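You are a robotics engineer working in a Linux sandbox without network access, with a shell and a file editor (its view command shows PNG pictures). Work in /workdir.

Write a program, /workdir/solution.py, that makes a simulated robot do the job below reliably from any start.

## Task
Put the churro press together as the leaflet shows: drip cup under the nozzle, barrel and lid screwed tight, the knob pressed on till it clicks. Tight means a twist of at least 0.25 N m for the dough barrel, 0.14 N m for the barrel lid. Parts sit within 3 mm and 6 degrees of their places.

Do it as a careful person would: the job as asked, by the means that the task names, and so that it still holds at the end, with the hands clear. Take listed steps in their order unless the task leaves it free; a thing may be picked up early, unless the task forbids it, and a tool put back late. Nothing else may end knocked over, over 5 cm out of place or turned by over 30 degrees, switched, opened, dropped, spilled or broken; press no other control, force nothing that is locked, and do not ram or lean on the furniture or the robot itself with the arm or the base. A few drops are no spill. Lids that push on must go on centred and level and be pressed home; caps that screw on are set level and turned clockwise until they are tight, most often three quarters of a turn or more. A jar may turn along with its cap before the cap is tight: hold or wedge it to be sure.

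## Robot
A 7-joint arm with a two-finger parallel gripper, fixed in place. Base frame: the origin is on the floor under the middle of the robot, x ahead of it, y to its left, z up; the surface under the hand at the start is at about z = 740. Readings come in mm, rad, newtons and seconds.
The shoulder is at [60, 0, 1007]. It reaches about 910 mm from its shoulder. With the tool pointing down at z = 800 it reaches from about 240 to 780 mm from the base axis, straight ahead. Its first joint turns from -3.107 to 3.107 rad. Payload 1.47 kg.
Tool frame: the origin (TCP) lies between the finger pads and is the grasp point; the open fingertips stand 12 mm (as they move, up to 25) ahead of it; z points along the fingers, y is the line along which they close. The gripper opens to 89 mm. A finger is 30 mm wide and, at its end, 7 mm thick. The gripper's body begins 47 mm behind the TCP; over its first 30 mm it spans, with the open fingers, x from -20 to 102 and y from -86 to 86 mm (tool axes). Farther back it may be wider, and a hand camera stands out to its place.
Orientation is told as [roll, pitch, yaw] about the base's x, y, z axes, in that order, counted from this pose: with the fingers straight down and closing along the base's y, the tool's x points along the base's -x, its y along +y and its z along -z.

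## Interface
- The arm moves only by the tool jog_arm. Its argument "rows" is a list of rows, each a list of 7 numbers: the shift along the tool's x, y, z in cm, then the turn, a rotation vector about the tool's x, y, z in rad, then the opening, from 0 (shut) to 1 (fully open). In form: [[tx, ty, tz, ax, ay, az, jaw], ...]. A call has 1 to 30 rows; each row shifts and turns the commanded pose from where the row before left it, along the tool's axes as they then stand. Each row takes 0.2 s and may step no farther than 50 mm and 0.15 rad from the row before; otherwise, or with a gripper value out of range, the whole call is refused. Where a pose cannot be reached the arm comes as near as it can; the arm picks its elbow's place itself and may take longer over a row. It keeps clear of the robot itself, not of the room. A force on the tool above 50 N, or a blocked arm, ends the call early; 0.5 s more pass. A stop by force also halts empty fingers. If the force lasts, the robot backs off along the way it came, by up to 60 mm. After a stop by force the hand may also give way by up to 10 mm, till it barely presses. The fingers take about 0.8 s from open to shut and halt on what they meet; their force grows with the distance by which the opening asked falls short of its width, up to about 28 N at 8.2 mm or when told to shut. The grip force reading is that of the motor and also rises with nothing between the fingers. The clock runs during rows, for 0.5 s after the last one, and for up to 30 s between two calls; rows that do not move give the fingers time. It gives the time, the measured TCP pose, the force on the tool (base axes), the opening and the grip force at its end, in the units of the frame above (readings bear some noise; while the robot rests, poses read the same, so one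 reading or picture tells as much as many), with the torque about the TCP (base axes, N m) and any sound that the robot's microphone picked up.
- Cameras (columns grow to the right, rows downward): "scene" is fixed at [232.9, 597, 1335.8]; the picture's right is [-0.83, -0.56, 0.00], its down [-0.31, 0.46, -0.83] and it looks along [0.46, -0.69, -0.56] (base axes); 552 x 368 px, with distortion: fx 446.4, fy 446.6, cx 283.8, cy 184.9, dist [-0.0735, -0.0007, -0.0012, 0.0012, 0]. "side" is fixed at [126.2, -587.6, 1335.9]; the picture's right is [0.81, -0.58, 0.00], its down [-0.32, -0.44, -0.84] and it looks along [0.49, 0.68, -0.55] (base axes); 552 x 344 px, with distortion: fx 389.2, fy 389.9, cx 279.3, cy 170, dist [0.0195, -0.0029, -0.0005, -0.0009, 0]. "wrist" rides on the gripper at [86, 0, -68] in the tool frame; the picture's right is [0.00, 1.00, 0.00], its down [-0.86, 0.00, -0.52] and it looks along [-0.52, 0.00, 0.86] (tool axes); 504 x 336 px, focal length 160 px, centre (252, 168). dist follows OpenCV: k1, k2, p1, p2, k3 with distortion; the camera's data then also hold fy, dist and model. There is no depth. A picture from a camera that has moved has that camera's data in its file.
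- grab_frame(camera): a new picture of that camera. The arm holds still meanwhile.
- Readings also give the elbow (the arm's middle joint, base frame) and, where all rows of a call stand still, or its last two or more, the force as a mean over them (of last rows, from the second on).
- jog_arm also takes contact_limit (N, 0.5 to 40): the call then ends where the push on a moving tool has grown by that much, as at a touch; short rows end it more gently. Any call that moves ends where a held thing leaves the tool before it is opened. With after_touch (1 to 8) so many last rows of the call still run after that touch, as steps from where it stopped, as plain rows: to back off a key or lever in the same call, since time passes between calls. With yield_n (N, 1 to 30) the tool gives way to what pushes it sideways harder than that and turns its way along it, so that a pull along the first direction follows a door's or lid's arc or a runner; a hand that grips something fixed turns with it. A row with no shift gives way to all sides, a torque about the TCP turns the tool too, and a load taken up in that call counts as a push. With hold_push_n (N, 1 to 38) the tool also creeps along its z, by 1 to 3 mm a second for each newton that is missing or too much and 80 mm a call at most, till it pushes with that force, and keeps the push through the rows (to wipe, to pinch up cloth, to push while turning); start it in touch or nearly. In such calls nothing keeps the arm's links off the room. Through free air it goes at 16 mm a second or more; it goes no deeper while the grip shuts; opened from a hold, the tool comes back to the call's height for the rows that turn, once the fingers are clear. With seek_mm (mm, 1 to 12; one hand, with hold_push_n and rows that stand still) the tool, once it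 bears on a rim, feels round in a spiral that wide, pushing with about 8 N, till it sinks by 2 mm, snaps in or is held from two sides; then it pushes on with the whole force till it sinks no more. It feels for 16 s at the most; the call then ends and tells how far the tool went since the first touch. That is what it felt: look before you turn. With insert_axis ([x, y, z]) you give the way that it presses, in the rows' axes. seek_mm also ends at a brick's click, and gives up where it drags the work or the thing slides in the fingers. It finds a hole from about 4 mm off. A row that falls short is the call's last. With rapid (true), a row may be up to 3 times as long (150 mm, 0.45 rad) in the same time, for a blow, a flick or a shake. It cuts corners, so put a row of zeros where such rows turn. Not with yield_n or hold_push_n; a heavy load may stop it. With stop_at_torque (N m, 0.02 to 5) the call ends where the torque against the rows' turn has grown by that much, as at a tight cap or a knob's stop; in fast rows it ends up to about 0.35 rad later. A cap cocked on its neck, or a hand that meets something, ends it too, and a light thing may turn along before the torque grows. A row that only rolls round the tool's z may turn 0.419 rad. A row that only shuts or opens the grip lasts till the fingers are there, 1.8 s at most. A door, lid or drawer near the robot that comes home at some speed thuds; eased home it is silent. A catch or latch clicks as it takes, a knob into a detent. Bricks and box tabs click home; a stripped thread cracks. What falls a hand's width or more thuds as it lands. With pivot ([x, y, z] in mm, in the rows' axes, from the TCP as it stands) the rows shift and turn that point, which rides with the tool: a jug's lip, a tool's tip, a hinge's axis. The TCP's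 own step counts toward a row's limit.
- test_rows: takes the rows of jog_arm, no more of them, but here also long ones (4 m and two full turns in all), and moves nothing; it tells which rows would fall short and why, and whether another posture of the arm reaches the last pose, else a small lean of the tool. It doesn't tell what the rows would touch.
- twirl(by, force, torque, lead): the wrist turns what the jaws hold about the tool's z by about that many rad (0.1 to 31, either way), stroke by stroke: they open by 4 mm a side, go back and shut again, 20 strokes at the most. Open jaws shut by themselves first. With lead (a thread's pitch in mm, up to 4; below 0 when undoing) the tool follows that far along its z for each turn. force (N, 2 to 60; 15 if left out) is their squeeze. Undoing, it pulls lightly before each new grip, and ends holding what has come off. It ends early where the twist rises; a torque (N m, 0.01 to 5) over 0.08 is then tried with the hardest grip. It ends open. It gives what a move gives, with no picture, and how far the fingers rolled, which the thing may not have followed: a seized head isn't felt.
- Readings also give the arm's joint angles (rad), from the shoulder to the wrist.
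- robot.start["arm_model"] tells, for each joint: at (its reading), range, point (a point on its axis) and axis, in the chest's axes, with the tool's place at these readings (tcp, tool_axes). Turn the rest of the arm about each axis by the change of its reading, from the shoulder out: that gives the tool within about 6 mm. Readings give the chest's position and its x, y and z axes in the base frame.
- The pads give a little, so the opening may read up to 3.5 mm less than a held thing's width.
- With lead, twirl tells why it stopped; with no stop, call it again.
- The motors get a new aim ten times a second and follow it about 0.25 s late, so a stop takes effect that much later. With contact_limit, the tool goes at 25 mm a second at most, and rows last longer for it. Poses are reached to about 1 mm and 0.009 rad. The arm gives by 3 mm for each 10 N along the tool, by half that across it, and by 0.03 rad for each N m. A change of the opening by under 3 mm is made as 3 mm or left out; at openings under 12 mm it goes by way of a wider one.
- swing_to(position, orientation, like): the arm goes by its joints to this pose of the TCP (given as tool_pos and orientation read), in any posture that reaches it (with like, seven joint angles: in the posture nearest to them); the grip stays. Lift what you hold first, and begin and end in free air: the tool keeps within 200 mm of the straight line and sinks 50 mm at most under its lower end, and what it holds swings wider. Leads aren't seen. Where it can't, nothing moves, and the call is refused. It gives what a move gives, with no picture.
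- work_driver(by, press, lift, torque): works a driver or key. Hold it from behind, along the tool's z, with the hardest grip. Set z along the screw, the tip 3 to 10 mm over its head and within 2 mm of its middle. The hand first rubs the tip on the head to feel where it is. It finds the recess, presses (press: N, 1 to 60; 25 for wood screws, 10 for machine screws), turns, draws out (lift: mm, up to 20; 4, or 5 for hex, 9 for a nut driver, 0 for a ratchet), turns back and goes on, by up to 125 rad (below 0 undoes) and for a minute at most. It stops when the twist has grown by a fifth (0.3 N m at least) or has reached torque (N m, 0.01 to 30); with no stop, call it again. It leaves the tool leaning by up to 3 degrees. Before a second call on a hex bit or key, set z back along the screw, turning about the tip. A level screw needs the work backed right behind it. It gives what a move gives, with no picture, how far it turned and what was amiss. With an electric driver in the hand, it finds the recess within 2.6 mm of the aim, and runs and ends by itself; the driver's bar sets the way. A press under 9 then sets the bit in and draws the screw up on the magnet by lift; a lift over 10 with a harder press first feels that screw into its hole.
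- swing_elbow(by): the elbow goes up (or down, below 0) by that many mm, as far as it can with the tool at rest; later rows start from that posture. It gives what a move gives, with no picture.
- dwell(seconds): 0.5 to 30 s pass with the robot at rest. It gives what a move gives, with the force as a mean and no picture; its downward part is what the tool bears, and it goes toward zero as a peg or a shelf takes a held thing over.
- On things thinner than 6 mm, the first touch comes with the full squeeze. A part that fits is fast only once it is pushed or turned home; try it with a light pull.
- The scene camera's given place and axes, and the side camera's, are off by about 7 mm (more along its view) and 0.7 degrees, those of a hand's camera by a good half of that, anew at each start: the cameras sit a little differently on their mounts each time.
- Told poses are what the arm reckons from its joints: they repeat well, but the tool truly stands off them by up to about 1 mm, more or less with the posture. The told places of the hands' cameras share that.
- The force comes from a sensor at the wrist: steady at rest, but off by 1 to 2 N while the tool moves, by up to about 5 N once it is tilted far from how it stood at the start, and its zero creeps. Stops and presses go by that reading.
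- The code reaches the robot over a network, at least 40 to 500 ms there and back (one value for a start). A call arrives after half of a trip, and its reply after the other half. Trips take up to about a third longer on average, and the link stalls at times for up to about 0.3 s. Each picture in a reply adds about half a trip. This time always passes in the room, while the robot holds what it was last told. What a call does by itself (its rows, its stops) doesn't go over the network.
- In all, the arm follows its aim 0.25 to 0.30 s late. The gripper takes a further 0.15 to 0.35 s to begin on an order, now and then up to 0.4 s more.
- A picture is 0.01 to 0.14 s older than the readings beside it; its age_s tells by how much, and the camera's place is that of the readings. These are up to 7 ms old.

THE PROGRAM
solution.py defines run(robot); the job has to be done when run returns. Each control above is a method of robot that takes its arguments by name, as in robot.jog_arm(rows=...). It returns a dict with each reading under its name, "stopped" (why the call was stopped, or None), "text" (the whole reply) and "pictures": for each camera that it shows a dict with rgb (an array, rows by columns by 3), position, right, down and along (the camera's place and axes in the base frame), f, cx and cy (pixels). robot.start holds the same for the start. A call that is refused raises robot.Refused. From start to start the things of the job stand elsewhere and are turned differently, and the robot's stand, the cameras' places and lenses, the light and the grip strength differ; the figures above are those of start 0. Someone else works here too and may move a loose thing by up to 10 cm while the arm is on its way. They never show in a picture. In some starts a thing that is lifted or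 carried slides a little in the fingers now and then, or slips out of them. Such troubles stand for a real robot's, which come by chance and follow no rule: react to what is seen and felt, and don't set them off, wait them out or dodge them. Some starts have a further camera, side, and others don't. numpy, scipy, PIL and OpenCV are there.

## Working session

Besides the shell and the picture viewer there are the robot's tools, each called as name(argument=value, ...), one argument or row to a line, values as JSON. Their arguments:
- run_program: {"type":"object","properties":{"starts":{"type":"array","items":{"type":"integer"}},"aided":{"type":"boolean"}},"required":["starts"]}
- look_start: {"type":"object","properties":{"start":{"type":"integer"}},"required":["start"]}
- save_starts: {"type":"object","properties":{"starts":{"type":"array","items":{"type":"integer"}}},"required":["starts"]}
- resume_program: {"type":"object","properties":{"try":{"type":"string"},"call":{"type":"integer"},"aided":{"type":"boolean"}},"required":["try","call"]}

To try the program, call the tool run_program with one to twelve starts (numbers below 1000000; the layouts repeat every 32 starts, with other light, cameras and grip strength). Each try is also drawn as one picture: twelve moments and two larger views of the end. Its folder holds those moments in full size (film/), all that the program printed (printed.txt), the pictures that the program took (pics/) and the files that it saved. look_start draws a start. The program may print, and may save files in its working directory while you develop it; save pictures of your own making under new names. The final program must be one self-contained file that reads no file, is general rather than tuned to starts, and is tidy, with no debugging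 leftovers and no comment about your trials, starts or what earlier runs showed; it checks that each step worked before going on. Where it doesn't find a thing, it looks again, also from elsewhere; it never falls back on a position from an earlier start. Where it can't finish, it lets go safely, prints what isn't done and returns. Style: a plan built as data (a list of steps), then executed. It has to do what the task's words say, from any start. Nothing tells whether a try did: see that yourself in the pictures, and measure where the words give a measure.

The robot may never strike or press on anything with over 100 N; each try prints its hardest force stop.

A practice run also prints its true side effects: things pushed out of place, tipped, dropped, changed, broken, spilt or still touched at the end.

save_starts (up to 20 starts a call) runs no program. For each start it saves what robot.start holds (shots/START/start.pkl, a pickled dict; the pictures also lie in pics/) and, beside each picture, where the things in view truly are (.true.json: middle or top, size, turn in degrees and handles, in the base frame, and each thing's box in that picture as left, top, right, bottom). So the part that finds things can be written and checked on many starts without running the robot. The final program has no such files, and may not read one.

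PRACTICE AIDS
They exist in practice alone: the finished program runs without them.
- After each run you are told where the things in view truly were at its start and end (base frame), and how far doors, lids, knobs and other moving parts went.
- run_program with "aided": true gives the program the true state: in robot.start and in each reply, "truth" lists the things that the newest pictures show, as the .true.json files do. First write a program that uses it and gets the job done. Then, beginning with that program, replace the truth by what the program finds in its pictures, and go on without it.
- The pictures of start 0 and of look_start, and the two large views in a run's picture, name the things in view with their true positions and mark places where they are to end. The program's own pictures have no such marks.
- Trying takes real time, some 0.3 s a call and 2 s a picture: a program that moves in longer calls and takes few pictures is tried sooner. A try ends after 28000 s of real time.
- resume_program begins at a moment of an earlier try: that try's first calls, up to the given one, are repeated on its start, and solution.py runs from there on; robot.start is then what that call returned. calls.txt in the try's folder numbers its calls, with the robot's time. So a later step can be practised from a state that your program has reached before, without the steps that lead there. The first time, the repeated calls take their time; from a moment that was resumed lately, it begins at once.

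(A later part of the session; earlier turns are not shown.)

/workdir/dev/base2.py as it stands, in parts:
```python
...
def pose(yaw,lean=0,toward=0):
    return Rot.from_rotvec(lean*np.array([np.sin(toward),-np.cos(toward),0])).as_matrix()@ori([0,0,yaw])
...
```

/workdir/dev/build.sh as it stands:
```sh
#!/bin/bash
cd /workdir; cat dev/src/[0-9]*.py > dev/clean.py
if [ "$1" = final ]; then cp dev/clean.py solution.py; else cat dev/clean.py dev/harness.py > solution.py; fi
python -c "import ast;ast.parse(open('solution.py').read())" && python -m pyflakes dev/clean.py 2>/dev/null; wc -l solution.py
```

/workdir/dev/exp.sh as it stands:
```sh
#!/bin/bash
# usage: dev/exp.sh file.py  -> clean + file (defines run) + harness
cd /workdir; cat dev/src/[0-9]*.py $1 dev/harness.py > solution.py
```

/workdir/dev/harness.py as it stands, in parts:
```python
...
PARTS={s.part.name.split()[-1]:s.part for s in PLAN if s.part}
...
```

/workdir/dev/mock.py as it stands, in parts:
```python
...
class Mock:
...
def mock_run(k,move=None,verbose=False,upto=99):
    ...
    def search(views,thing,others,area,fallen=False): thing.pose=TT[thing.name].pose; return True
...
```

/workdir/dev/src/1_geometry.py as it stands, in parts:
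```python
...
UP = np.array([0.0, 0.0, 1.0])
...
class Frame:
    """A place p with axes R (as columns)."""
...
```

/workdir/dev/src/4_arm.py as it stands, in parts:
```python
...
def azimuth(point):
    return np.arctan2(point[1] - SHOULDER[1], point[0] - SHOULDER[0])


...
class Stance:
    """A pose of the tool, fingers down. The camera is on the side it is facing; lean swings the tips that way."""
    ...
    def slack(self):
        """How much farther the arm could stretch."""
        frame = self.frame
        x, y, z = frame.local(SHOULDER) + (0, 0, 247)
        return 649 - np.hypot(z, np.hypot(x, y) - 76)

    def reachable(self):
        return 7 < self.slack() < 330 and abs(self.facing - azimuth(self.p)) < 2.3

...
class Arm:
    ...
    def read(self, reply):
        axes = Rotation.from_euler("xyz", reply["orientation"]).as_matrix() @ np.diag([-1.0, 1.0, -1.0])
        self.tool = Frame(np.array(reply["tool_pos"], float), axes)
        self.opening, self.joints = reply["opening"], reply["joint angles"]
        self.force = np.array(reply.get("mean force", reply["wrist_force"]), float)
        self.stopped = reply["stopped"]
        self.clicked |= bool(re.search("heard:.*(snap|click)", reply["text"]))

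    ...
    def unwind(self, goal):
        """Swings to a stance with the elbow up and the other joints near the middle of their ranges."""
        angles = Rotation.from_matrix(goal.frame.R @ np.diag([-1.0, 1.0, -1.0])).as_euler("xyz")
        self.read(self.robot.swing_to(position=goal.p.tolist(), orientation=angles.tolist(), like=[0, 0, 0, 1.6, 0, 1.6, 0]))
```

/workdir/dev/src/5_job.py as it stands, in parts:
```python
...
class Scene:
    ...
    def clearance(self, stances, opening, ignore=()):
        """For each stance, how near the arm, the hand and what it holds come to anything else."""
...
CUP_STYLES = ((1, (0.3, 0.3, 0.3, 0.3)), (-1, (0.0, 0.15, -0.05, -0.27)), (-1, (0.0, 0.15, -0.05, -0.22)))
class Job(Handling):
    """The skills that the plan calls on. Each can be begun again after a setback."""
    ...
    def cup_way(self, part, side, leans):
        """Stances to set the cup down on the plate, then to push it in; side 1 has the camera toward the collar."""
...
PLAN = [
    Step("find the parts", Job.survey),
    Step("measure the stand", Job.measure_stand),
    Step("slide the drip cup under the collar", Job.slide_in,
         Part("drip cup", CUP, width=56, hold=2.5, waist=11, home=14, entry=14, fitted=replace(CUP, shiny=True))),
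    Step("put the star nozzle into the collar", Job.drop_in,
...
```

```bash
cd /workdir; cat dev/mock.py dev/e3.py dev/harness.py dev/sub.py dev/res.py
```

```text
# kinematic stand-in: checks the planning on all layouts, with true poses in place of vision
exec(open('/workdir/dev/lib.py').read())
def layout(s):
    T={}
    for f in glob.glob(f'/workdir/shots/{s}/pics/*.true.json'):
        for t in json.load(open(f))['things']: T[t['name']]=t
    return T
def complete(s):
    T=layout(s)
    for n,t in layout(s+32).items(): T.setdefault(n,t)
    for tray,part,off in (('grey spares tray','cross handle',(-15,0,0)),('grey parts tray','dough barrel',(-60,-40,0))):
        t=T[part]; T.setdefault(tray,{'name':tray,'yaw':t['yaw'],'centre':Frame.upright(t['centre'],np.radians(t['yaw']+90))(off)})
    T.setdefault('churro press leaflet',{'name':'l','yaw':-90,'centre':[900,(T['grey spares tray']['centre'][1]+T['grey parts tray']['centre'][1])/2+30,873]})
    return T
class Mock:
    Refused=RuntimeError
    def __init__(s,k):
        s.start=pickle.load(open(f'/workdir/shots/{k}/start.pkl','rb')); s.T=toolof(s.start); s.rig=s.T.inverse()@camera_frame(s.start['pictures']['wrist']); s.o=88.7; s.n=0; s.width=0; s.t=0; s.f=0; s.slack=99
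    def rep(s,**k):
        s.n+=1; f=np.arctan2(s.T.R[0,1],-s.T.R[1,1]); s.f+=wrap(f-s.f); az=azimuth(s.T.p)
        return {'tool_pos':s.T.p.tolist(),'orientation':Rotation.from_matrix(s.T.R@np.diag([-1.,1,-1])).as_euler('xyz').tolist(),'opening':s.o,'joint angles':[az,0,0,0,0,0,az-s.f],'wrist_force':[0,0,0],'text':'heard: snap' if s.o<1 else '','stopped':None,**k}
    def swing_to(s,position,**k): s.T=Stance(np.array(position),0).frame; return s.rep()
    def jog_arm(s,rows,**k):
        for r in rows:
            assert length(np.array(r[:3]))<=5 and length(np.array(r[3:6]))<=.15 and 0<=r[6]<=1,r
            s.T=s.T@Frame(np.array(r[:3])*10,turn(np.array(r[3:6]))); s.o=max(r[6]*88.7,s.width); s.t+=.2; s.f+=wrap(np.arctan2(s.T.R[0,1],-s.T.R[1,1])-s.f)
        s.t+=.8
        if getattr(s,'touch',0) and 'contact_limit' in k and s.o<1: return s.rep(stopped='as much as was asked')
        return s.rep()
    def twirl(s,**k): s.o=74; return s.rep(stopped='torque')
    def grab_frame(s,camera):
        c=s.T@s.rig; return {'pictures':{'wrist':{'rgb':np.zeros((336,504,3),'u1'),'position':c.p,'right':c.R[:,0],'down':c.R[:,1],'along':c.R[:,2],'f':160,'cx':252,'cy':168}}}
def mock_run(k,move=None,verbose=False,upto=99):
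    T=complete(k); TT=true_things(T.values()); TT['stand']=TT.pop('press stand'); r=Mock(k); notes=[]
    if move: move(TT)
    job=Job(r,[s.part for s in PLAN if s.part]); S=job.sight
    def search(views,thing,others,area,fallen=False): thing.pose=TT[thing.name].pose; return True
    def guesses(views,shape,*a):
        if shape is TRAY: return [Frame.upright((*t['centre'][:2],740),np.radians(t['yaw']+90)) for n,t in T.items() if 'tray' in n]
        t=T['churro press leaflet']; y=np.radians(t['yaw']+90); return [Frame.upright(np.r_[t['centre'][:2],740]-98*heading(y),y)]
    S.search=search; S.guesses=guesses; S.confirm=lambda *a,**k:True; S.fit=lambda *a,**k:None; S.find_mount=lambda v:None; S.merit=lambda *a:1; S.support=lambda *a:1
    ro=job.roomiest; cur=['']
    def roomiest(options,opening,ignore=(),facing=0.0):
        st=ro(options,opening,ignore,facing); c=job.clearance(st,opening,ignore).min()
        if len(st)==2:
            r.width=66 if job.stand in ignore else [p.part.width for p in PLAN if p.part and p.part.name==ignore[0].name][0]
            if job.stand not in ignore and ignore[0].shape is RING: r.width=0
        if c<(12 if cur[0] not in('cup','lid') else 4): notes.append(f"{cur[0]}:{'pick' if len(st)==2 else 'at'} c{c:.0f} l{st[0].lean:.2f}")
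        return st
    job.roomiest=roomiest; lg=job.let_go
    def let_go(*a,**k): lg(*a,**k); r.width=0
    job.let_go=let_go
    gr=job.arm.grip
    def grip(o):
        if o>0 and r.width==66: r.width=0
        gr(o)
    job.arm.grip=grip
    for step in PLAN[:upto]:
        cur[0]=step.part.name.split()[-1] if step.part else step.what.split()[0]
        try:
            r.touch=step.skill is Job.snap_on
            step.skill(job,*[step.part]*bool(step.part))
            if step.skill is Job.slide_in: notes.append(f"slid{length(job.stand.pose.p-TT['stand'].pose.p):.0f} {(job.cup_style(step.part) or [0,[0]])[1][-1]}")
        except Setback as e: notes.append(f'FAIL {step.what}: {e}'); break
    else:
        if upto==99: job.withdraw()
    return job,r,list(dict.fromkeys(notes))
if __name__=='__main__':
    for k in eval(sys.argv[1]):
        t0=time.time()
        try: job,r,notes=mock_run(k); print(k,f'n{r.n} t{r.t:.0f} cpu{time.time()-t0:.0f}',*notes,sep=' | ')
        except KeyError as e: print(k,'missing',e)

import os
def run(robot):
    j=Job(robot,PARTS.values()); a=j.arm; go_on(j,0,1); seed=int(j.stand.pose.p[0]*7+j.stand.pose.p[1]*3); rng=np.random.default_rng(seed)
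    names=NAMES[seed%len(NAMES)]
    for n in names:
        P=PARTS[n]; t=j.things[P.name]; _say('@@@@',n)
        try:
            j.pick(P,[0.0]); home=t.pose.p.copy(); share=rng.uniform(.2,.8); xy=t.pose.p[:2]*(1-share)+share*j.stand.pose.p[:2]-(rng.uniform(0,40),0)
            h=max(P.entry,94)+25
            j.travel(j.carrying(np.r_[xy,TABLE+h],a.stance.facing).drawn_in()); a.grip(a.opening+14); a.grip(0)
            robot.dwell(seconds=2); robot.grab_frame(camera='scene'); fell=truth(n); c0=robot.n
        except Setback as e: print(n,'setup',e); a.grip(WIDE); j.held=None; j.rise(60); continue
        for k in range(3):
            try:
                j.recover(P); j.pick(P,[0.0,0.12,.24]); j.look(); break
            except (Setback,robot.Refused) as e: print('  ',e)
        print(n,'call',c0,'fell',fell,'->',truth(n),'held' if j.held else 'NOT HELD',_err(t)[:22] if j.held else '',robot.n-c0,'calls')
        if j.held:
            try:
                j.travel(j.carrying(np.r_[home[:2],TABLE+P.shape.rest+8],a.stance.facing)); a.feel(-12*UP,1.5,3); j.let_go(14); j.rise(P.shape.height)
            except Setback as e: print('back',e); return
        else: return
NAMES=[('barrel','lid','knob'),('plunger','knob','handle'),('lid','cup','barrel'),('knob','nozzle','plunger')]


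# ======================= development harness =======================
import pickle as _pk, time as _tm, traceback as _tb
np.set_printoptions(suppress=True,precision=1,linewidth=200)
_LOG=[]; _TR={}
def _brief(r):
    skip=('t:','tool_pos','orientation','wrist_force','moment','opening','finger_force','joint','elbow','chest','mean force','stopped')
    ex=[l for l in r['text'].split('\n') if not l.startswith(skip)]
    return f"t{r['t']} {r['tool_pos']} {r['orientation']} F{r.get('mean force',r['wrist_force'])} o{r['opening']} g{r['finger_force']} {r['stopped'] or ''} {ex or ''}"
class _Robot:
    def __init__(s,r): s.r=r; s.start=r.start; s.Refused=r.Refused; s.n=0; s.last=r.start; s.shots=[]
    def __getattr__(s,name):
        def call(**kw):
            if _J: _ST[s.n]=_snap(_J[0])
            r=getattr(s.r,name)(**kw); s.n+=1
            for t in r.get('truth',[]) or []: _TR[t['name']]=t
            if name=='grab_frame':
                s.shots.append({'pictures':r['pictures'],'truth':r.get('truth'),'state':s.last,'rig':_snap(_J[0])['rig'] if _J else None,'call':s.n}); _say(f'#{s.n} PIC {len(s.shots)-1}')
            else:
                s.last=r; _say(f"#{s.n} {name[:4]}{len(kw.get('rows',[]))} {({k:v for k,v in kw.items() if k not in('rows','insert_axis')}) or ''} {_brief(r)}")
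            return r
        return call
_F=open('log.txt','w')
def _say(*a): print(*a,file=_F,flush=True)
def _err(thing):
    t=_TR.get({'stand':'press stand','press':'press stand'}.get(thing.name,thing.name))
    if t is None or thing.pose is None: return ""
    if not hasattr(thing.shape.solids[0],"top"): thing=replace(thing,shape=RING)
    c=thing.pose((18,0,47) if thing.name in('stand','press') else (0,0,thing.shape.height/2))
    return f"err{c-np.array(t['centre'])} true{t['centre']} y{t['yaw']:.0f} tilt{t['tilt']}"
def _enc(sh):
    N={k:v for k,v in globals().items() if isinstance(v,Shape)}
    def so(x):
        if isinstance(x,Mapped): return (so(x.solid),x.matrix,x.shift)
        return next((k,i) for k,v in N.items() for i,y in enumerate(v.solids) if y is x)
    return next((k for k,v in N.items() if v is sh),None) or ('STAND' if len(sh.solids)>1 else 'RING',[so(x) for x in sh.solids],sh.shiny)
def _wrap_sight(name):
    f=getattr(Sight,name)
    def g(self,views,thing,others,*a,**k):
        before=thing.pose; m=[]; me=Sight.merit
        def merit(s,v,t,o):
            x=me(s,v,t,o); m.append(f"{s.support(v,t,o):.2f}/{s.tint(v,t,o):.2f}"); return x
        Sight.merit=merit
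        ok=f(self,views,thing,others,*a,**k); Sight.merit=me
        p=thing.pose
        _say(f"     {name} {thing.name} {'ok' if ok else 'FAILED'} {' '.join(m[:6])}",*([] if p is None else [p.p,f"y{np.degrees(p.yaw):.1f} tilt{np.degrees(p.tilt):.1f}",'' if before is None else f"d{p.p-before.p}",_err(thing)]))
        _LOG.append((name,len(_R[0].shots)-1,len(views),thing.name,ok,mvec(self.mount),{t.name:(t.pose.p,t.pose.R,_enc(t.shape)) for t in [*others,thing] if t.pose is not None},None if before is None else (before.p,before.R)))
        return ok
    setattr(Sight,name,g)
def mvec(m): return np.r_[m.p,Rotation.from_matrix(m.R).as_rotvec()*100]
_wrap_sight('confirm'); _wrap_sight('search'); _wrap_sight('study')
def _wrap_job(name):
    f=getattr(Job,name)
    def g(self,*a,**k):
        _say(f"== {name} {getattr(a[0],'name','') if a else ''}"); return f(self,*a,**k)
    setattr(Job,name,g)
for _n in ('pick','present','insert','inspect','find','let_go','recover','turn_up','put_down','examine','take','coax','measure_stand'):
    if hasattr(Job,_n): _wrap_job(_n)
_J=[]; _ST={}
_ji=Job.__init__
def _jinit(s,*a): _ji(s,*a); _J[:]=[s]
Job.__init__=_jinit
def _snap(j):
    f=lambda p:None if p is None else (p.p,p.R)
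    return dict(mount=f(j.sight.mount),things={n:f(t.pose) for n,t in j.things.items()},trays=[f(t.pose) for t in j.trays],leaflet=j.leaflet and f(j.leaflet.pose),
        measured=j.measured,mounted=[t.name for t in j.mounted],placed=j.placed and j.placed.name,held=j.held and j.held.name,grip=f(j.grip),clicked=j.arm.clicked,jaw=j.arm.jaw,rig=(np.mean([r.p for r in j.arm.rigs],0),Rotation.from_matrix([r.R for r in j.arm.rigs]).mean().as_matrix()),misread=j.misread)
PARTS={s.part.name.split()[-1]:s.part for s in PLAN if s.part}
def restore(robot,run,call,st=None):
    st=st or _pk.load(open(f'/workdir/runs/{run}/states.pkl','rb'))[call]; F=lambda e:None if e is None else Frame(*e)
    robot.start=dict(robot.start); robot.start['pictures']=robot.grab_frame(camera='wrist')['pictures']
    if 'tool_pos' not in robot.start: robot.start.update({k:v for k,v in robot.dwell(seconds=.5).items() if k!='pictures'})
    j=Job(robot,PARTS.values()); j.sight.mount=F(st['mount']); j.arm.rigs=[F(st['rig'])]*30; j.misread=st.get('misread'); j.arm.jaw=st['jaw']
    for n,e in st['things'].items(): j.things[n].pose=F(e)
    j.trays=[Thing('tray',TRAY,F(e)) for e in st['trays']]; j.leaflet=st['leaflet'] and Thing('leaflet',LEAFLET,F(st['leaflet']))
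    j.measured=st['measured']; j.arm.clicked=st['clicked']; j.grip=F(st['grip']); j.mounted=[j.things[n] for n in st['mounted']]
    j.placed=j.things.get(st['placed']); j.held=j.things.get(st['held'])
    for p in PARTS.values():
        if j.things[p.name] in j.press(): j.things[p.name].shape=p.fitted or p.shape
    return j
def go_on(job,first,last=99):
    for step in PLAN[first:last]:
        if not carry_out(job,step,(Setback,job.arm.robot.Refused)): print('gave up',step.what); return False
    return True
def truth(n):
    t=next(v for k,v in _TR.items() if k.endswith(n)); return t['centre'],t['tilt']
_si=Setback.__init__
def _sinit(s,*a): _say('!!!! SETBACK',*a); Exception.__init__(s,*a)
Setback.__init__=_sinit
_run=run; _R=[None]
def run(robot):
    r=_R[0]=_Robot(robot); t0=_tm.process_time()
    try: _run(r)
    except Exception: _say(_tb.format_exc()); print(_tb.format_exc()[-600:])
    finally:
        _pk.dump(r.shots,open('shots.pkl','wb')); _pk.dump(_LOG,open('fits.pkl','wb')); _pk.dump(_ST,open('states.pkl','wb')); _pk.dump(robot.start,open('start.pkl','wb'))
        print('calls',r.n,'pics',len(r.shots),'cpu',round(_tm.process_time()-t0))
def sub(f,a,b):
    f='/workdir/dev/src/'+{'g':'1_geometry','s':'2_shapes','v':'3_vision','a':'4_arm','j':'5_job'}[f]+'.py'
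    s=open(f).read(); assert s.count(a)==1,(f,s.count(a),a); open(f,'w').write(s.replace(a,b))
def cut(f,a,b,new):
    p='/workdir/dev/src/'+{'g':'1_geometry','s':'2_shapes','v':'3_vision','a':'4_arm','j':'5_job'}[f]+'.py'
    s=open(p).read(); i=s.index(a); j=s.index(b,i) if b else len(s); open(p,'w').write(s[:i]+new+s[j:])
# compact verdict from the truth saved with the last pictures of aided runs
import sys,glob,pickle,re,numpy as np
for d in sorted(glob.glob(f'/workdir/runs/{sys.argv[1]}*')):
    log=open(d+'/log.txt').read()
    sb=re.findall(r'SETBACK (.*)',log); sk=len(re.findall('seek_mm',log))
    weak=[(m[0],float(m[1])) for m in re.findall(r'confirm ([a-z ]+) ok (\d\.\d\d)/',log) if float(m[1])<0.45]
    fails=re.findall(r'(?:confirm|search) ([a-z ]+) FAILED',log)
    print(d.split('/')[-1],'setbacks',sb,'seeks',sk,'fails',fails,'weak',weak,'thud' if 'thud' in log else '','CRASH' if 'Traceback' in log else '')
```

```bash
cd /workdir; python - <<'E'
s=open('dev/mock.py').read()
s=s.replace("def search(views,thing,others,area,fallen=False): thing.pose=TT[thing.name].pose; return True","def search(views,thing,others,area,fallen=False,barred=()): thing.pose=TT[thing.name].pose; return True")
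s=s.replace("S.search=search; S.guesses=guesses;","S.search=search; S.guesses=guesses; S.blot=lambda *a:None; S.study=lambda *a:True;")
open('dev/mock.py','w').write(s)
E
dev/build.sh; cat dev/lib.py | head -30; (timeout 550 python dev/mock.py 'range(0,16)' > dev/m0.txt 2>&1 &) ; timeout 550 python dev/mock.py 'range(16,32)' > dev/m1.txt 2>&1; sleep 5; cat dev/m0.txt dev/m1.txt
```

```text
1875 solution.py
import glob,pickle,time,json,sys,os
for f in sorted(glob.glob('/workdir/dev/src/[0-9]*.py')): exec(compile(open(f).read(),f,'exec'))
np.set_printoptions(suppress=True,precision=2,linewidth=170)
SH={'press stand':STAND,'drip cup':CUP,'star nozzle':NOZZLE,'sealing ring':RING,'plunger':PLUNGER,'cross handle':HANDLE,'dough barrel':BARREL,'barrel lid':LID,'top knob':KNOB}
def toolof(st): return Frame(np.array(st['tool_pos'],float),Rotation.from_euler('xyz',st['orientation']).as_matrix()@np.diag([-1.,1,-1]))
def views_of(run):
    S=[s for s in pickle.load(open(f'/workdir/runs/{run}/shots.pkl','rb')) if 'wrist' in s['pictures']]
    V=[]; st=pickle.load(open(f'/workdir/shots/{run.split("start")[1]}/start.pkl','rb')); rig=toolof(st).inverse()@camera_frame(st['pictures']['wrist'])
    for s in S:
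        v=View(s['pictures']['wrist'],rig,s['state']['opening']); v.raw=s['pictures']['wrist']['rgb']; v.truth=s.get('truth'); V.append(v)
    return V
def true_things(truth):
    out={}
    for t in truth:
        if t['name'] not in SH: continue
        sh=SH[t['name']]; c=np.array(t['centre'],float); yaw=np.radians(t['yaw']); c[2]=t['foot_top_z'][0]
        if sh is STAND: yaw-=PI/2; c-=18*heading(yaw)
        out[t['name']]=Thing(t['name'],sh,Frame.upright(c,yaw))
    return out
def overlay(sight,v,things,box=None,sc=3,others=None):
    im=cv2.resize(v.raw[...,::-1],None,fx=sc,fy=sc,interpolation=cv2.INTER_CUBIC)
    for t in things:
        pts,n,found,trust,off=sight.match(v,t,others or things,1.2)
        for q,w,o in zip((v.pixels(sight.camera(v),t.pose(pts))+.5)*sc-.5,trust,off):
            cv2.circle(im,(int(q[0]*16),int(q[1]*16)),16,(0,255,0) if w>.5 and abs(o)<.6 else (255,0,255),-1,cv2.LINE_AA,4)
    if box: im=im[int(box[1]*sc):int(box[3]*sc),int(box[0]*sc):int(box[2]*sc)]
    return im
def tile(ims,nc,path='/workdir/dev/a.png'):
    ims=list(ims)
    while len(ims)%nc: ims.append(ims[0]*0)
0 | n166 t300 cpu13 | slid0 0.3 | lid:pick c4 l0.00
1 | n166 t300 cpu13 | slid0 0.3 | lid:pick c4 l0.00
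2 | n166 t301 cpu15 | slid0 0.3 | lid:pick c2 l0.00
3 | n166 t306 cpu15 | slid0 0.3 | lid:pick c4 l0.00
4 | n166 t301 cpu14 | slid0 0.3 | lid:pick c3 l0.00
5 | n166 t305 cpu15 | slid0 0.3 | lid:pick c2 l0.00
6 | n164 t300 cpu12 | cup:pick c4 l0.00 | slid0 -0.27 | lid:pick c4 l0.00
7 | n166 t311 cpu13 | cup:pick c2 l0.00 | slid0 -0.27 | lid:pick c2 l0.00
8 | n166 t302 cpu12 | slid0 0.3 | lid:pick c3 l0.00
9 | n173 t324 cpu13 | cup:pick c3 l0.00 | slid30 -0.22 | lid:pick c4 l0.00
10 | n166 t301 cpu12 | slid0 0.3 | lid:pick c4 l0.00
11 | n168 t307 cpu12 | slid0 0.3 | lid:pick c4 l0.00
12 | n166 t300 cpu12 | slid0 0.3 | lid:pick c4 l0.00
13 | n166 t299 cpu11 | slid0 0.3 | lid:pick c4 l0.00
14 | n166 t305 cpu12 | slid0 0.3 | lid:pick c4 l0.00
15 | n166 t301 cpu10 | slid0 0.3 | lid:pick c2 l0.00
16 | n166 t301 cpu16 | slid0 0.3 | lid:pick c4 l0.00
17 | n166 t296 cpu19 | slid0 0.3 | lid:pick c4 l0.00
18 | n164 t300 cpu14 | cup:pick c2 l0.00 | slid0 -0.27 | lid:pick c2 l0.00
19 | n166 t299 cpu13 | slid0 0.3 | lid:pick c4 l0.00
20 | n166 t301 cpu12 | slid0 0.3 | lid:pick c3 l0.00
21 | n173 t323 cpu17 | cup:pick c2 l0.00 | slid35 -0.22 | lid:pick c2 l0.00
22 | n169 t307 cpu21 | slid0 0.3 | lid:pick c4 l0.00
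23 | n173 t322 cpu18 | cup:pick c2 l0.00 | slid30 -0.22 | lid:pick c4 l0.00
24 | n166 t299 cpu13 | slid0 0.3 | lid:pick c4 l0.00
25 | n164 t303 cpu13 | slid0 0.3 | lid:pick c4 l0.00
26 | n166 t306 cpu12 | slid0 0.3 | lid:pick c2 l0.00
27 | n166 t304 cpu12 | slid0 0.3 | lid:pick c4 l0.00
28 | n166 t302 cpu10 | slid0 0.3 | lid:pick c3 l0.00
29 | n175 t324 cpu10 | slid15 0.3 | lid:pick c3 l0.00
30 | n166 t300 cpu10 | slid0 0.3 | lid:pick c4 l0.00
31 | n166 t305 cpu10 | slid0 0.3 | lid:pick c3 l0.00
```

run_program(
  starts=[10,11,12,13,14,15,1,2],
  aided=true,
)

```text
start 10: the program ran to its end; ended at 486 s after 242 calls; force stops 0; side effects: none; picture: runs/038_start10/film.png
truly, at the start (base frame, mm): press stand middle [636.0, -30.0, 787.0], turned -90.0 degrees; drip cup middle [570.0, -225.0, 753.0], turned -90.0 degrees; star nozzle middle [578.0, 249.0, 753.0], turned -84.0 degrees; sealing ring middle [587.0, 162.0, 755.0], turned -84.0 degrees; plunger middle [707.0, 171.0, 827.0], turned -84.0 degrees; cross handle middle [660.0, -270.0, 753.0], turned -90.0 degrees; dough barrel middle [698.0, 256.0, 799.0], turned -84.0 degrees; barrel lid middle [570.0, -312.0, 753.0], turned -90.0 degrees; top knob middle [727.0, -270.0, 756.0], turned -90.0 degrees; grey spares tray middle [645.0, -270.0, 746.0], turned -90.0 degrees
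truly, at the end (base frame, mm): press stand middle [636.0, -30.0, 787.0], turned -90.0 degrees; drip cup middle [653.0, -29.0, 763.0], turned -106.0 degrees; star nozzle middle [653.0, -31.0, 809.0], turned -180.0 degrees; sealing ring middle [654.0, -30.0, 821.0], turned 178.0 degrees; plunger middle [653.0, -30.0, 907.0], turned -105.0 degrees; cross handle middle [654.0, -30.0, 973.0], turned -90.0 degrees; dough barrel middle [653.0, -30.0, 879.0], turned -130.0 degrees; barrel lid middle [653.0, -30.0, 933.0], turned -52.0 degrees; top knob middle [653.0, -30.0, 994.0], turned -84.0 degrees; grey parts tray middle [643.0, 210.0, 746.0], turned -84.0 degrees; grey spares tray middle [645.0, -270.0, 746.0], turned -90.0 degrees
calls 242 pics 58 cpu 42

start 11: the program ran to its end; ended at 534 s after 258 calls; force stops 0; side effects: none; picture: runs/038_start11/film.png
truly, at the start (base frame, mm): press stand middle [684.0, -47.0, 787.0], turned -123.0 degrees; drip cup middle [570.0, -225.0, 753.0], turned -90.0 degrees; star nozzle middle [585.0, 255.0, 753.0], turned -90.0 degrees; sealing ring middle [585.0, 168.0, 755.0], turned -90.0 degrees; plunger middle [705.0, 165.0, 827.0], turned -90.0 degrees; cross handle middle [660.0, -270.0, 753.0], turned -90.0 degrees; dough barrel middle [705.0, 250.0, 799.0], turned -90.0 degrees; barrel lid middle [570.0, -312.0, 753.0], turned -90.0 degrees; top knob middle [727.0, -270.0, 756.0], turned -90.0 degrees; grey spares tray middle [645.0, -270.0, 746.0], turned -90.0 degrees
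truly, at the end (base frame, mm): press stand middle [684.0, -47.0, 787.0], turned -123.0 degrees; drip cup middle [698.0, -55.0, 763.0], turned -155.0 degrees; star nozzle middle [698.0, -56.0, 809.0], turned -88.0 degrees; sealing ring middle [699.0, -56.0, 821.0], turned 174.0 degrees; plunger middle [699.0, -56.0, 907.0], turned -109.0 degrees; cross handle middle [699.0, -56.0, 973.0], turned 56.0 degrees; dough barrel middle [699.0, -56.0, 879.0], turned -138.0 degrees; barrel lid middle [699.0, -56.0, 933.0], turned -58.0 degrees; top knob middle [699.0, -56.0, 994.0], turned -96.0 degrees; grey parts tray middle [645.0, 210.0, 746.0], turned -90.0 degrees; grey spares tray middle [645.0, -270.0, 746.0], turned -90.0 degrees
calls 258 pics 67 cpu 55

start 12: the program ran to its end; ended at 542 s after 252 calls; force stops 0; side effects: none; picture: runs/038_start12/film.png
truly, at the start (base frame, mm): press stand middle [635.0, -30.0, 787.0], turned -90.0 degrees; drip cup middle [570.0, -225.0, 753.0], turned -90.0 degrees; star nozzle middle [590.0, 256.0, 753.0], turned -92.0 degrees; sealing ring middle [586.0, 169.0, 755.0], turned -92.0 degrees; plunger middle [706.0, 161.0, 827.0], turned -92.0 degrees; cross handle middle [660.0, -270.0, 753.0], turned -90.0 degrees; dough barrel middle [709.0, 246.0, 799.0], turned -92.0 degrees; barrel lid middle [570.0, -312.0, 753.0], turned -90.0 degrees; top knob middle [727.0, -270.0, 756.0], turned -90.0 degrees; grey spares tray middle [645.0, -270.0, 746.0], turned -90.0 degrees
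truly, at the end (base frame, mm): press stand middle [636.0, -30.0, 787.0], turned -90.0 degrees; drip cup middle [652.0, -30.0, 763.0], turned -101.0 degrees; star nozzle middle [653.0, -31.0, 809.0], turned -174.0 degrees; sealing ring middle [654.0, -30.0, 821.0], turned 177.0 degrees; plunger middle [653.0, -30.0, 907.0], turned -109.0 degrees; cross handle middle [653.0, -30.0, 973.0], turned -90.0 degrees; dough barrel middle [653.0, -30.0, 879.0], turned -135.0 degrees; barrel lid middle [653.0, -30.0, 933.0], turned -70.0 degrees; top knob middle [653.0, -30.0, 994.0], turned -93.0 degrees; grey parts tray middle [648.0, 208.0, 746.0], turned -92.0 degrees; grey spares tray middle [645.0, -270.0, 746.0], turned -90.0 degrees
calls 252 pics 58 cpu 42

start 13: the program ran to its end; ended at 549 s after 257 calls; force stops 0; side effects: none; picture: runs/038_start13/film.png
truly, at the start (base frame, mm): press stand middle [675.0, -12.0, 787.0], turned -87.0 degrees; drip cup middle [570.0, -225.0, 753.0], turned -90.0 degrees; star nozzle middle [585.0, 255.0, 753.0], turned -90.0 degrees; sealing ring middle [585.0, 168.0, 755.0], turned -90.0 degrees; plunger middle [705.0, 165.0, 827.0], turned -90.0 degrees; cross handle middle [660.0, -270.0, 753.0], turned -90.0 degrees; dough barrel middle [705.0, 250.0, 799.0], turned -90.0 degrees; barrel lid middle [570.0, -312.0, 753.0], turned -90.0 degrees; top knob middle [727.0, -270.0, 756.0], turned -90.0 degrees; grey spares tray middle [645.0, -270.0, 746.0], turned -90.0 degrees
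truly, at the end (base frame, mm): press stand middle [675.0, -11.0, 787.0], turned -88.0 degrees; drip cup middle [693.0, -11.0, 763.0], turned -97.0 degrees; star nozzle middle [693.0, -11.0, 809.0], turned 175.0 degrees; sealing ring middle [693.0, -11.0, 821.0], turned 178.0 degrees; plunger middle [693.0, -11.0, 907.0], turned -102.0 degrees; cross handle middle [694.0, -10.0, 973.0], turned -87.0 degrees; dough barrel middle [693.0, -11.0, 879.0], turned -133.0 degrees; barrel lid middle [693.0, -11.0, 933.0], turned -41.0 degrees; top knob middle [693.0, -11.0, 994.0], turned -95.0 degrees; grey parts tray middle [645.0, 210.0, 746.0], turned -90.0 degrees; grey spares tray middle [645.0, -270.0, 746.0], turned -90.0 degrees
calls 257 pics 60 cpu 42

start 14: the program ran to its end; ended at 502 s after 243 calls; force stops 0; side effects: none; picture: runs/038_start14/film.png
truly, at the start (base frame, mm): press stand middle [685.0, -71.0, 787.0], turned 169.0 degrees; drip cup middle [572.0, -231.0, 753.0], turned -92.0 degrees; star nozzle middle [589.0, 251.0, 753.0], turned -90.0 degrees; sealing ring middle [589.0, 164.0, 755.0], turned -90.0 degrees; plunger middle [709.0, 161.0, 827.0], turned -90.0 degrees; cross handle middle [661.0, -279.0, 753.0], turned -92.0 degrees; dough barrel middle [709.0, 246.0, 799.0], turned -90.0 degrees; barrel lid middle [569.0, -318.0, 753.0], turned -92.0 degrees; top knob middle [728.0, -281.0, 756.0], turned -92.0 degrees
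truly, at the end (base frame, mm): press stand middle [685.0, -71.0, 787.0], turned 169.0 degrees; drip cup middle [681.0, -87.0, 763.0], turned 134.0 degrees; star nozzle middle [682.0, -88.0, 809.0], turned -155.0 degrees; sealing ring middle [682.0, -89.0, 821.0], turned 173.0 degrees; plunger middle [683.0, -88.0, 907.0], turned -112.0 degrees; cross handle middle [683.0, -88.0, 973.0], turned -10.0 degrees; dough barrel middle [682.0, -88.0, 879.0], turned -140.0 degrees; barrel lid middle [682.0, -88.0, 933.0], turned -53.0 degrees; top knob middle [683.0, -88.0, 994.0], turned -100.0 degrees; grey parts tray middle [649.0, 206.0, 746.0], turned -90.0 degrees
calls 243 pics 57 cpu 43

start 15: the program ran to its end; ended at 628 s after 289 calls; force stops 0; side effects: none; picture: runs/038_start15/film.png
truly, at the start (base frame, mm): press stand middle [635.0, -30.0, 787.0], turned -90.0 degrees; drip cup middle [565.0, -230.0, 753.0], turned -89.0 degrees; star nozzle middle [585.0, 255.0, 753.0], turned -90.0 degrees; sealing ring middle [585.0, 168.0, 755.0], turned -90.0 degrees; plunger middle [705.0, 165.0, 827.0], turned -90.0 degrees; cross handle middle [656.0, -273.0, 753.0], turned -89.0 degrees; dough barrel middle [705.0, 250.0, 799.0], turned -90.0 degrees; barrel lid middle [566.0, -317.0, 753.0], turned -89.0 degrees; top knob middle [723.0, -272.0, 756.0], turned -89.0 degrees
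truly, at the end (base frame, mm): press stand middle [636.0, -30.0, 787.0], turned -90.0 degrees; drip cup middle [652.0, -30.0, 763.0], turned -122.0 degrees; star nozzle middle [653.0, -30.0, 809.0], turned -174.0 degrees; sealing ring middle [653.0, -30.0, 821.0], turned 175.0 degrees; plunger middle [653.0, -30.0, 907.0], turned -107.0 degrees; cross handle middle [654.0, -30.0, 973.0], turned -90.0 degrees; dough barrel middle [653.0, -30.0, 879.0], turned -127.0 degrees; barrel lid middle [653.0, -30.0, 933.0], turned -58.0 degrees; top knob middle [653.0, -30.0, 994.0], turned -92.0 degrees; grey parts tray middle [645.0, 210.0, 746.0], turned -90.0 degrees; grey spares tray middle [641.0, -274.0, 746.0], turned -89.0 degrees
calls 289 pics 71 cpu 66

start 1: the program ran to its end; ended at 76 s after 29 calls; force stops 0; side effects: none; picture: runs/038_start1/film.png
truly, at the start (base frame, mm): press stand middle [635.0, -30.0, 787.0], turned -90.0 degrees; drip cup middle [570.0, -225.0, 753.0], turned -90.0 degrees; star nozzle middle [585.0, 255.0, 753.0], turned -90.0 degrees; sealing ring middle [585.0, 168.0, 755.0], turned -90.0 degrees; plunger middle [705.0, 165.0, 827.0], turned -90.0 degrees; cross handle middle [660.0, -270.0, 753.0], turned -90.0 degrees; dough barrel middle [705.0, 250.0, 799.0], turned -90.0 degrees; barrel lid middle [570.0, -312.0, 753.0], turned -90.0 degrees; top knob middle [727.0, -270.0, 756.0], turned -90.0 degrees; grey spares tray middle [645.0, -270.0, 746.0], turned -90.0 degrees
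truly, at the end (base frame, mm): press stand middle [572.0, -1.0, 787.0], turned -89.0 degrees; drip cup middle [570.0, -225.0, 753.0], turned -90.0 degrees; star nozzle middle [585.0, 255.0, 753.0], turned -90.0 degrees; sealing ring middle [585.0, 168.0, 755.0], turned -90.0 degrees; plunger middle [705.0, 165.0, 827.0], turned -90.0 degrees; cross handle middle [660.0, -270.0, 753.0], turned -90.0 degrees; dough barrel middle [705.0, 250.0, 799.0], turned -90.0 degrees; barrel lid middle [570.0, -312.0, 753.0], turned -90.0 degrees; top knob middle [727.0, -270.0, 756.0], turned -90.0 degrees; grey parts tray middle [645.0, 210.0, 746.0], turned -90.0 degrees; grey spares tray middle [645.0, -270.0, 746.0], turned -90.0 degrees
While trying to measure the stand: the stand has moved
While trying to slide the drip cup under the collar: there is no place for the stand within reach
While trying to slide the drip cup under the collar: there is no place for the stand within reach
While trying to slide the drip cup under the collar: there is no place for the stand within reach
While trying to slide the drip cup under the collar: there is no place for the stand within reach
While trying to slide the drip cup under the collar: there is no place for the stand within reach
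While trying to slide the drip cup under the collar: there is no place for the stand within reach
Not done: slide the drip cup under the collar; put the star nozzle into the collar; lay the sealing ring on the nozzle; screw the dough barrel tight; put the plunger into the barrel; screw the barrel lid tight; put the cross handle on the rod; press the top knob on till it clicks
calls 29 pics 7 cpu 27

start 2: the program ran to its end; ended at 587 s after 305 calls; force stops 0; side effects: none; picture: runs/038_start2/film.png
truly, at the start (base frame, mm): press stand middle [679.0, -74.0, 787.0], turned -95.0 degrees; drip cup middle [572.0, -281.0, 753.0], turned -91.0 degrees; star nozzle middle [585.0, 205.0, 753.0], turned -90.0 degrees; sealing ring middle [585.0, 118.0, 755.0], turned -90.0 degrees; plunger middle [705.0, 115.0, 827.0], turned -90.0 degrees; cross handle middle [662.0, -328.0, 753.0], turned -91.0 degrees; dough barrel middle [705.0, 200.0, 799.0], turned -90.0 degrees; barrel lid middle [571.0, -368.0, 753.0], turned -91.0 degrees; top knob middle [729.0, -329.0, 756.0], turned -91.0 degrees; grey spares tray middle [647.0, -327.0, 746.0], turned -91.0 degrees
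truly, at the end (base frame, mm): press stand middle [679.0, -74.0, 787.0], turned -95.0 degrees; drip cup middle [695.0, -76.0, 763.0], turned -126.0 degrees; star nozzle middle [696.0, -76.0, 809.0], turned 170.0 degrees; sealing ring middle [696.0, -76.0, 821.0], turned 172.0 degrees; plunger middle [697.0, -75.0, 907.0], turned -111.0 degrees; cross handle middle [696.0, -75.0, 973.0], turned -95.0 degrees; dough barrel middle [696.0, -76.0, 879.0], turned -139.0 degrees; barrel lid middle [696.0, -76.0, 933.0], turned -47.0 degrees; top knob middle [697.0, -75.0, 994.0], turned -60.0 degrees; grey parts tray middle [645.0, 160.0, 746.0], turned -90.0 degrees
While trying to lay the sealing ring on the nozzle: the sealing ring is not in the fingers as it should be
calls 305 pics 78 cpu 54
```

```bash
cd /workdir; python dev/res.py 038; grep -v '^#' runs/038_start1/log.txt | head -40; cat > dev/t.py <<'E'
__name__='x'
exec(open('/workdir/dev/mock.py').read())
def mv(TT): TT['stand'].pose=Frame(TT['stand'].pose.p+(-63,29,0),TT['stand'].pose.R)
job,r,notes=mock_run(1,mv,upto=2); print(notes)
part=PLAN[2].part; cup=job.things[part.name]
top=job.stand.pose.p+295*UP; print(job.stand.pose.p,Stance(top,azimuth(top)).slack())
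for st in CUP_STYLES:
    way=job.cup_way(part,*st); print(st,[round(s.slack()) for s in way],[s.reachable() for s in way],job.clearance(way[:1],68,[cup]),job.clearance(way[1:],20,[cup]),job.clearance(way,68,[job.stand,cup]))
E
python dev/t.py
```

```text
038_start1 setbacks ['the stand has moved', 'there is no place for the stand within reach', 'there is no place for the stand within reach', 'there is no place for the stand within reach', 'there is no place for the stand within reach', 'there is no place for the stand within reach', 'there is no place for the stand within reach'] seeks 0 fails ['press'] weak []  
038_start10 setbacks [] seeks 1 fails [] weak []  
038_start11 setbacks [] seeks 1 fails ['star nozzle', 'star nozzle'] weak []  
038_start12 setbacks [] seeks 1 fails [] weak [('dough barrel', 0.36), ('dough barrel', 0.35)]  
038_start13 setbacks [] seeks 2 fails [] weak []  
038_start14 setbacks [] seeks 0 fails [] weak []  
038_start15 setbacks [] seeks 0 fails ['plunger', 'cross handle', 'top knob'] weak [('top knob', 0.44), ('sealing ring', 0.44), ('sealing ring', 0.4), ('press', 0.43)]  
038_start2 setbacks ['the sealing ring is not in the fingers as it should be'] seeks 0 fails ['sealing ring', 'sealing ring', 'sealing ring', 'sealing ring', 'sealing ring', 'top knob', 'top knob'] weak [] thud 
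== find 
     search stand ok 0.33/0.55 0.55/0.55 0.30/0.06 0.29/0.12 0.21/0.39 0.23/0.33 [652.9 -28.5 739.7] y179.7 tilt0.0  err[-0.1  1.6 -0.3] true[635.0, -30.0, 787.0] y-90 tilt0
     search dough barrel ok 0.56/0.73 0.24/0.48 0.18/0.50 0.20/0.41 0.19/0.32 [704.8 251.4 743.9] y1.8 tilt0.0  err[-0.2  1.4 -0.1] true[705.0, 250.0, 799.0] y-90 tilt0
     search cross handle ok 0.70/0.75 0.42/0.51 0.38/0.53 0.20/0.12 0.13/0.16 [ 660.1 -269.1  742.1] y-89.9 tilt0.0  err[ 0.1  0.9 -1.9] true[660.0, -270.0, 753.0] y-90 tilt0
     search barrel lid ok 0.64/0.77 0.37/0.74 0.24/0.67 [ 569.3 -310.6  743.2] y-0.0 tilt0.0  err[-0.7  1.4 -0.3] true[570.0, -312.0, 753.0] y-90 tilt0
     search drip cup ok 0.54/0.55 0.43/0.25 0.38/0.17 0.19/0.32 0.23/0.40 [ 568.9 -222.8  744. ] y-0.0 tilt0.0  err[-1.1  2.2  0. ] true[570.0, -225.0, 753.0] y-90 tilt0
     search star nozzle ok 0.70/0.59 0.26/0.11 0.72/0.09 0.20/0.25 0.23/0.39 [584.2 256.3 744.5] y-0.0 tilt0.0  err[-0.8  1.3  0.5] true[585.0, 255.0, 753.0] y-90 tilt0
     search sealing ring ok 0.69/0.38 0.25/0.07 [584.5 169.2 753.1] y-0.0 tilt0.0  err[-0.5  1.2  1.1] true[585.0, 168.0, 755.0] y-90 tilt0
     search top knob ok 0.75/0.33 0.70/0.33 0.35/0.18 0.22/0.18 [ 726.8 -269.4  742.5] y-0.0 tilt0.0  err[-0.2  0.6 -1.4] true[727.0, -270.0, 756.0] y-90 tilt0
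     search plunger ok 0.60/0.65 0.24/0.66 0.25/0.58 0.19/0.65 [704.6 166.3 745. ] y-0.0 tilt0.0  err[-0.4  1.3  1. ] true[705.0, 165.0, 827.0] y-90 tilt0
     confirm press FAILED 0.12/0.40 [652.8 -29.  739.8] y179.7 tilt0.0 d[0. 0. 0.] err[ 62.8 -27.9  -0.2] true[572.0, -1.0, 787.0] y-89 tilt0
     search press ok 0.44/0.63 0.51/0.70 0.18/0.33 0.20/0.28 0.19/0.24 0.17/0.37 [589.6   3.1 738. ] y-178.7 tilt0.0 d[-63.2  32.1  -1.8] err[-0.3  3.7 -2. ] true[572.0, -1.0, 787.0] y-89 tilt0
!!!! SETBACK the stand has moved
== recover 
== measure_stand 
     confirm press ok 0.57/0.74 [590.    3.1 737.8] y-179.0 tilt0.0 d[ 0.3 -0.1 -2.2] err[-0.   3.8 -2.2] true[572.0, -1.0, 787.0] y-89 tilt0
     confirm press ok 0.56/0.78 [589.9  -0.2 739.8] y-178.8 tilt0.0 d[-0.1 -3.2 -0.2] err[-0.1  0.5 -0.2] true[572.0, -1.0, 787.0] y-89 tilt0
     confirm press ok 0.62/0.76 [590.2  -0.5 739.9] y-178.9 tilt0.0 d[ 0.3 -0.4 -0.1] err[ 0.2  0.1 -0.1] true[572.0, -1.0, 787.0] y-89 tilt0
     confirm press ok 0.59/0.74 [590.3  -0.1 740.2] y-178.8 tilt0.0 d[0.1 0.4 0.2] err[0.3 0.5 0.2] true[572.0, -1.0, 787.0] y-89 tilt0
!!!! SETBACK there is no place for the stand within reach
== recover drip cup
== measure_stand 
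!!!! SETBACK there is no place for the stand within reach
== recover drip cup
== measure_stand 
!!!! SETBACK there is no place for the stand within reach
== recover drip cup
== measure_stand 
!!!! SETBACK there is no place for the stand within reach
== recover drip cup
== measure_stand 
!!!! SETBACK there is no place for the stand within reach
== recover drip cup
== measure_stand 
!!!! SETBACK there is no place for the stand within reach
[]
[590.  -1. 740.] 118.20638982378364
(1, (0.3, 0.3, 0.3, 0.3)) [331, 381, 344, 312] [np.False_, np.False_, np.False_, np.True_] [8.57] [18.28  6.77  6.21] [40. 40. 40. 40.]
(-1, (0.0, 0.15, -0.05, -0.27)) [255, 261, 281, 305] [np.False_, np.False_, np.False_, np.False_] [6.] [18.28 14.25  5.04] [40. 40. 40. 40.]
(-1, (0.0, 0.15, -0.05, -0.22)) [255, 261, 281, 293] [np.False_, np.False_, np.False_, np.False_] [6.] [18.28 14.25  3.08] [40. 40. 40. 40.]
```

```bash
cd /workdir; cat > dev/e1.py <<'E'

def run(robot):
    j=Job(robot,PARTS.values()); a=j.arm
    a.unwind(Stance(np.array([520.0, 0.0, 1020.0]), 0.0))
    for z,lean,facing in [(770,0.3,0),(770,0,0),(770,-.3,0),(770,0.3,1.5),(770,-.3,2.2),(770,0.3,2.2),(770,.8,0),(770,1.2,0),(770,-1.0,0),(900,0.3,0),(1000,0.3,0)]:
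        out=[]
        for x in (520,470,420,370,320,270):
            g=Stance(np.array([x,0.,z]),facing,lean)
            steps=a.steps(g,45.)
            rows=[[*(float(mm)/10 for mm in s[:3]),*map(float,s[3:]),1.0] for s in steps]
            r=robot.r.test_rows(rows=rows[:30])
            t=r['text']
            out.append(f"{x}:{g.slack():.0f}:{'ok' if 'short' not in t or 'No row' in t or 'no row' in t else 'X'}")
            if x==270: last=t
        print(z,lean,facing,*out, last[:150].replace('\n',' '))
E
dev/exp.sh dev/e1.py
```

```text
(no output)
```

run_program(
  starts=[1],
  aided=true,
)

```text
start 1: the program ran to its end; ended at 28 s after 67 calls; force stops 0; side effects: none; picture: runs/039_start1/film.png
truly, at the start (base frame, mm): press stand middle [635.0, -30.0, 787.0], turned -90.0 degrees; drip cup middle [570.0, -225.0, 753.0], turned -90.0 degrees; star nozzle middle [585.0, 255.0, 753.0], turned -90.0 degrees; sealing ring middle [585.0, 168.0, 755.0], turned -90.0 degrees; plunger middle [705.0, 165.0, 827.0], turned -90.0 degrees; cross handle middle [660.0, -270.0, 753.0], turned -90.0 degrees; dough barrel middle [705.0, 250.0, 799.0], turned -90.0 degrees; barrel lid middle [570.0, -312.0, 753.0], turned -90.0 degrees; top knob middle [727.0, -270.0, 756.0], turned -90.0 degrees; grey spares tray middle [645.0, -270.0, 746.0], turned -90.0 degrees
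truly, at the end (base frame, mm): press stand middle [635.0, -30.0, 787.0], turned -90.0 degrees; drip cup middle [570.0, -225.0, 753.0], turned -90.0 degrees; star nozzle middle [585.0, 255.0, 753.0], turned -90.0 degrees; sealing ring middle [585.0, 168.0, 755.0], turned -90.0 degrees; plunger middle [705.0, 165.0, 827.0], turned -90.0 degrees; cross handle middle [660.0, -270.0, 753.0], turned -90.0 degrees; dough barrel middle [705.0, 250.0, 799.0], turned -90.0 degrees; barrel lid middle [570.0, -312.0, 753.0], turned -90.0 degrees; top knob middle [727.0, -270.0, 756.0], turned -90.0 degrees; grey parts tray middle [645.0, 210.0, 746.0], turned -90.0 degrees; grey spares tray middle [645.0, -270.0, 746.0], turned -90.0 degrees; churro press leaflet middle [905.0, 43.0, 873.0], turned -91.0 degrees
770 0.3 0 520:334:ok 470:384:ok 420:433:ok 370:483:ok 320:532:ok 270:580:X would fall short: row 8 (row 8: joint 4 at its end (1 is at the shoulder); short by 43.0 mm and 0.035 rad; another posture of the arm reaches the last
770 0 0 520:265:ok 470:315:ok 420:365:ok 370:415:ok 320:465:ok 270:515:ok every row is in reach
770 -0.3 0 520:188:ok 470:238:ok 420:288:ok 370:338:ok 320:388:ok 270:438:ok every row is in reach
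770 0.3 1.5 520:264:ok 470:314:ok 420:363:ok 370:411:ok 320:460:ok 270:507:ok every row is in reach
770 -0.3 2.2 520:303:ok 470:352:ok 420:402:ok 370:451:ok 320:499:ok 270:547:ok every row is in reach
770 0.3 2.2 520:217:ok 470:266:ok 420:316:ok 370:365:ok 320:414:ok 270:463:ok every row is in reach
770 0.8 0 520:390:ok 470:433:ok 420:473:ok 370:505:ok 320:526:X 270:563:X would fall short: row 6, 7, 8 (row 6: the arm would meet the robot's body; short by 28.0 mm and 0.07 rad; no clear posture reaches the last pose from 
770 1.2 0 520:380:ok 470:428:X 420:474:X 370:517:X 320:553:X 270:572:X would fall short: row 8, 9, 10, 11 (row 8: the arm would meet the robot's body; short by 24.0 mm and 0.087 rad; no clear posture reaches the last pose
770 -1.0 0 520:21:ok 470:71:ok 420:121:ok 370:171:ok 320:220:ok 270:270:ok every row is in reach
900 0.3 0 520:317:ok 470:364:ok 420:410:ok 370:453:ok 320:493:ok 270:525:ok every row is in reach
1000 0.3 0 520:273:ok 470:314:ok 420:351:ok 370:385:ok 320:413:ok 270:433:ok every row is in reach
calls 1 pics 0 cpu 0
```

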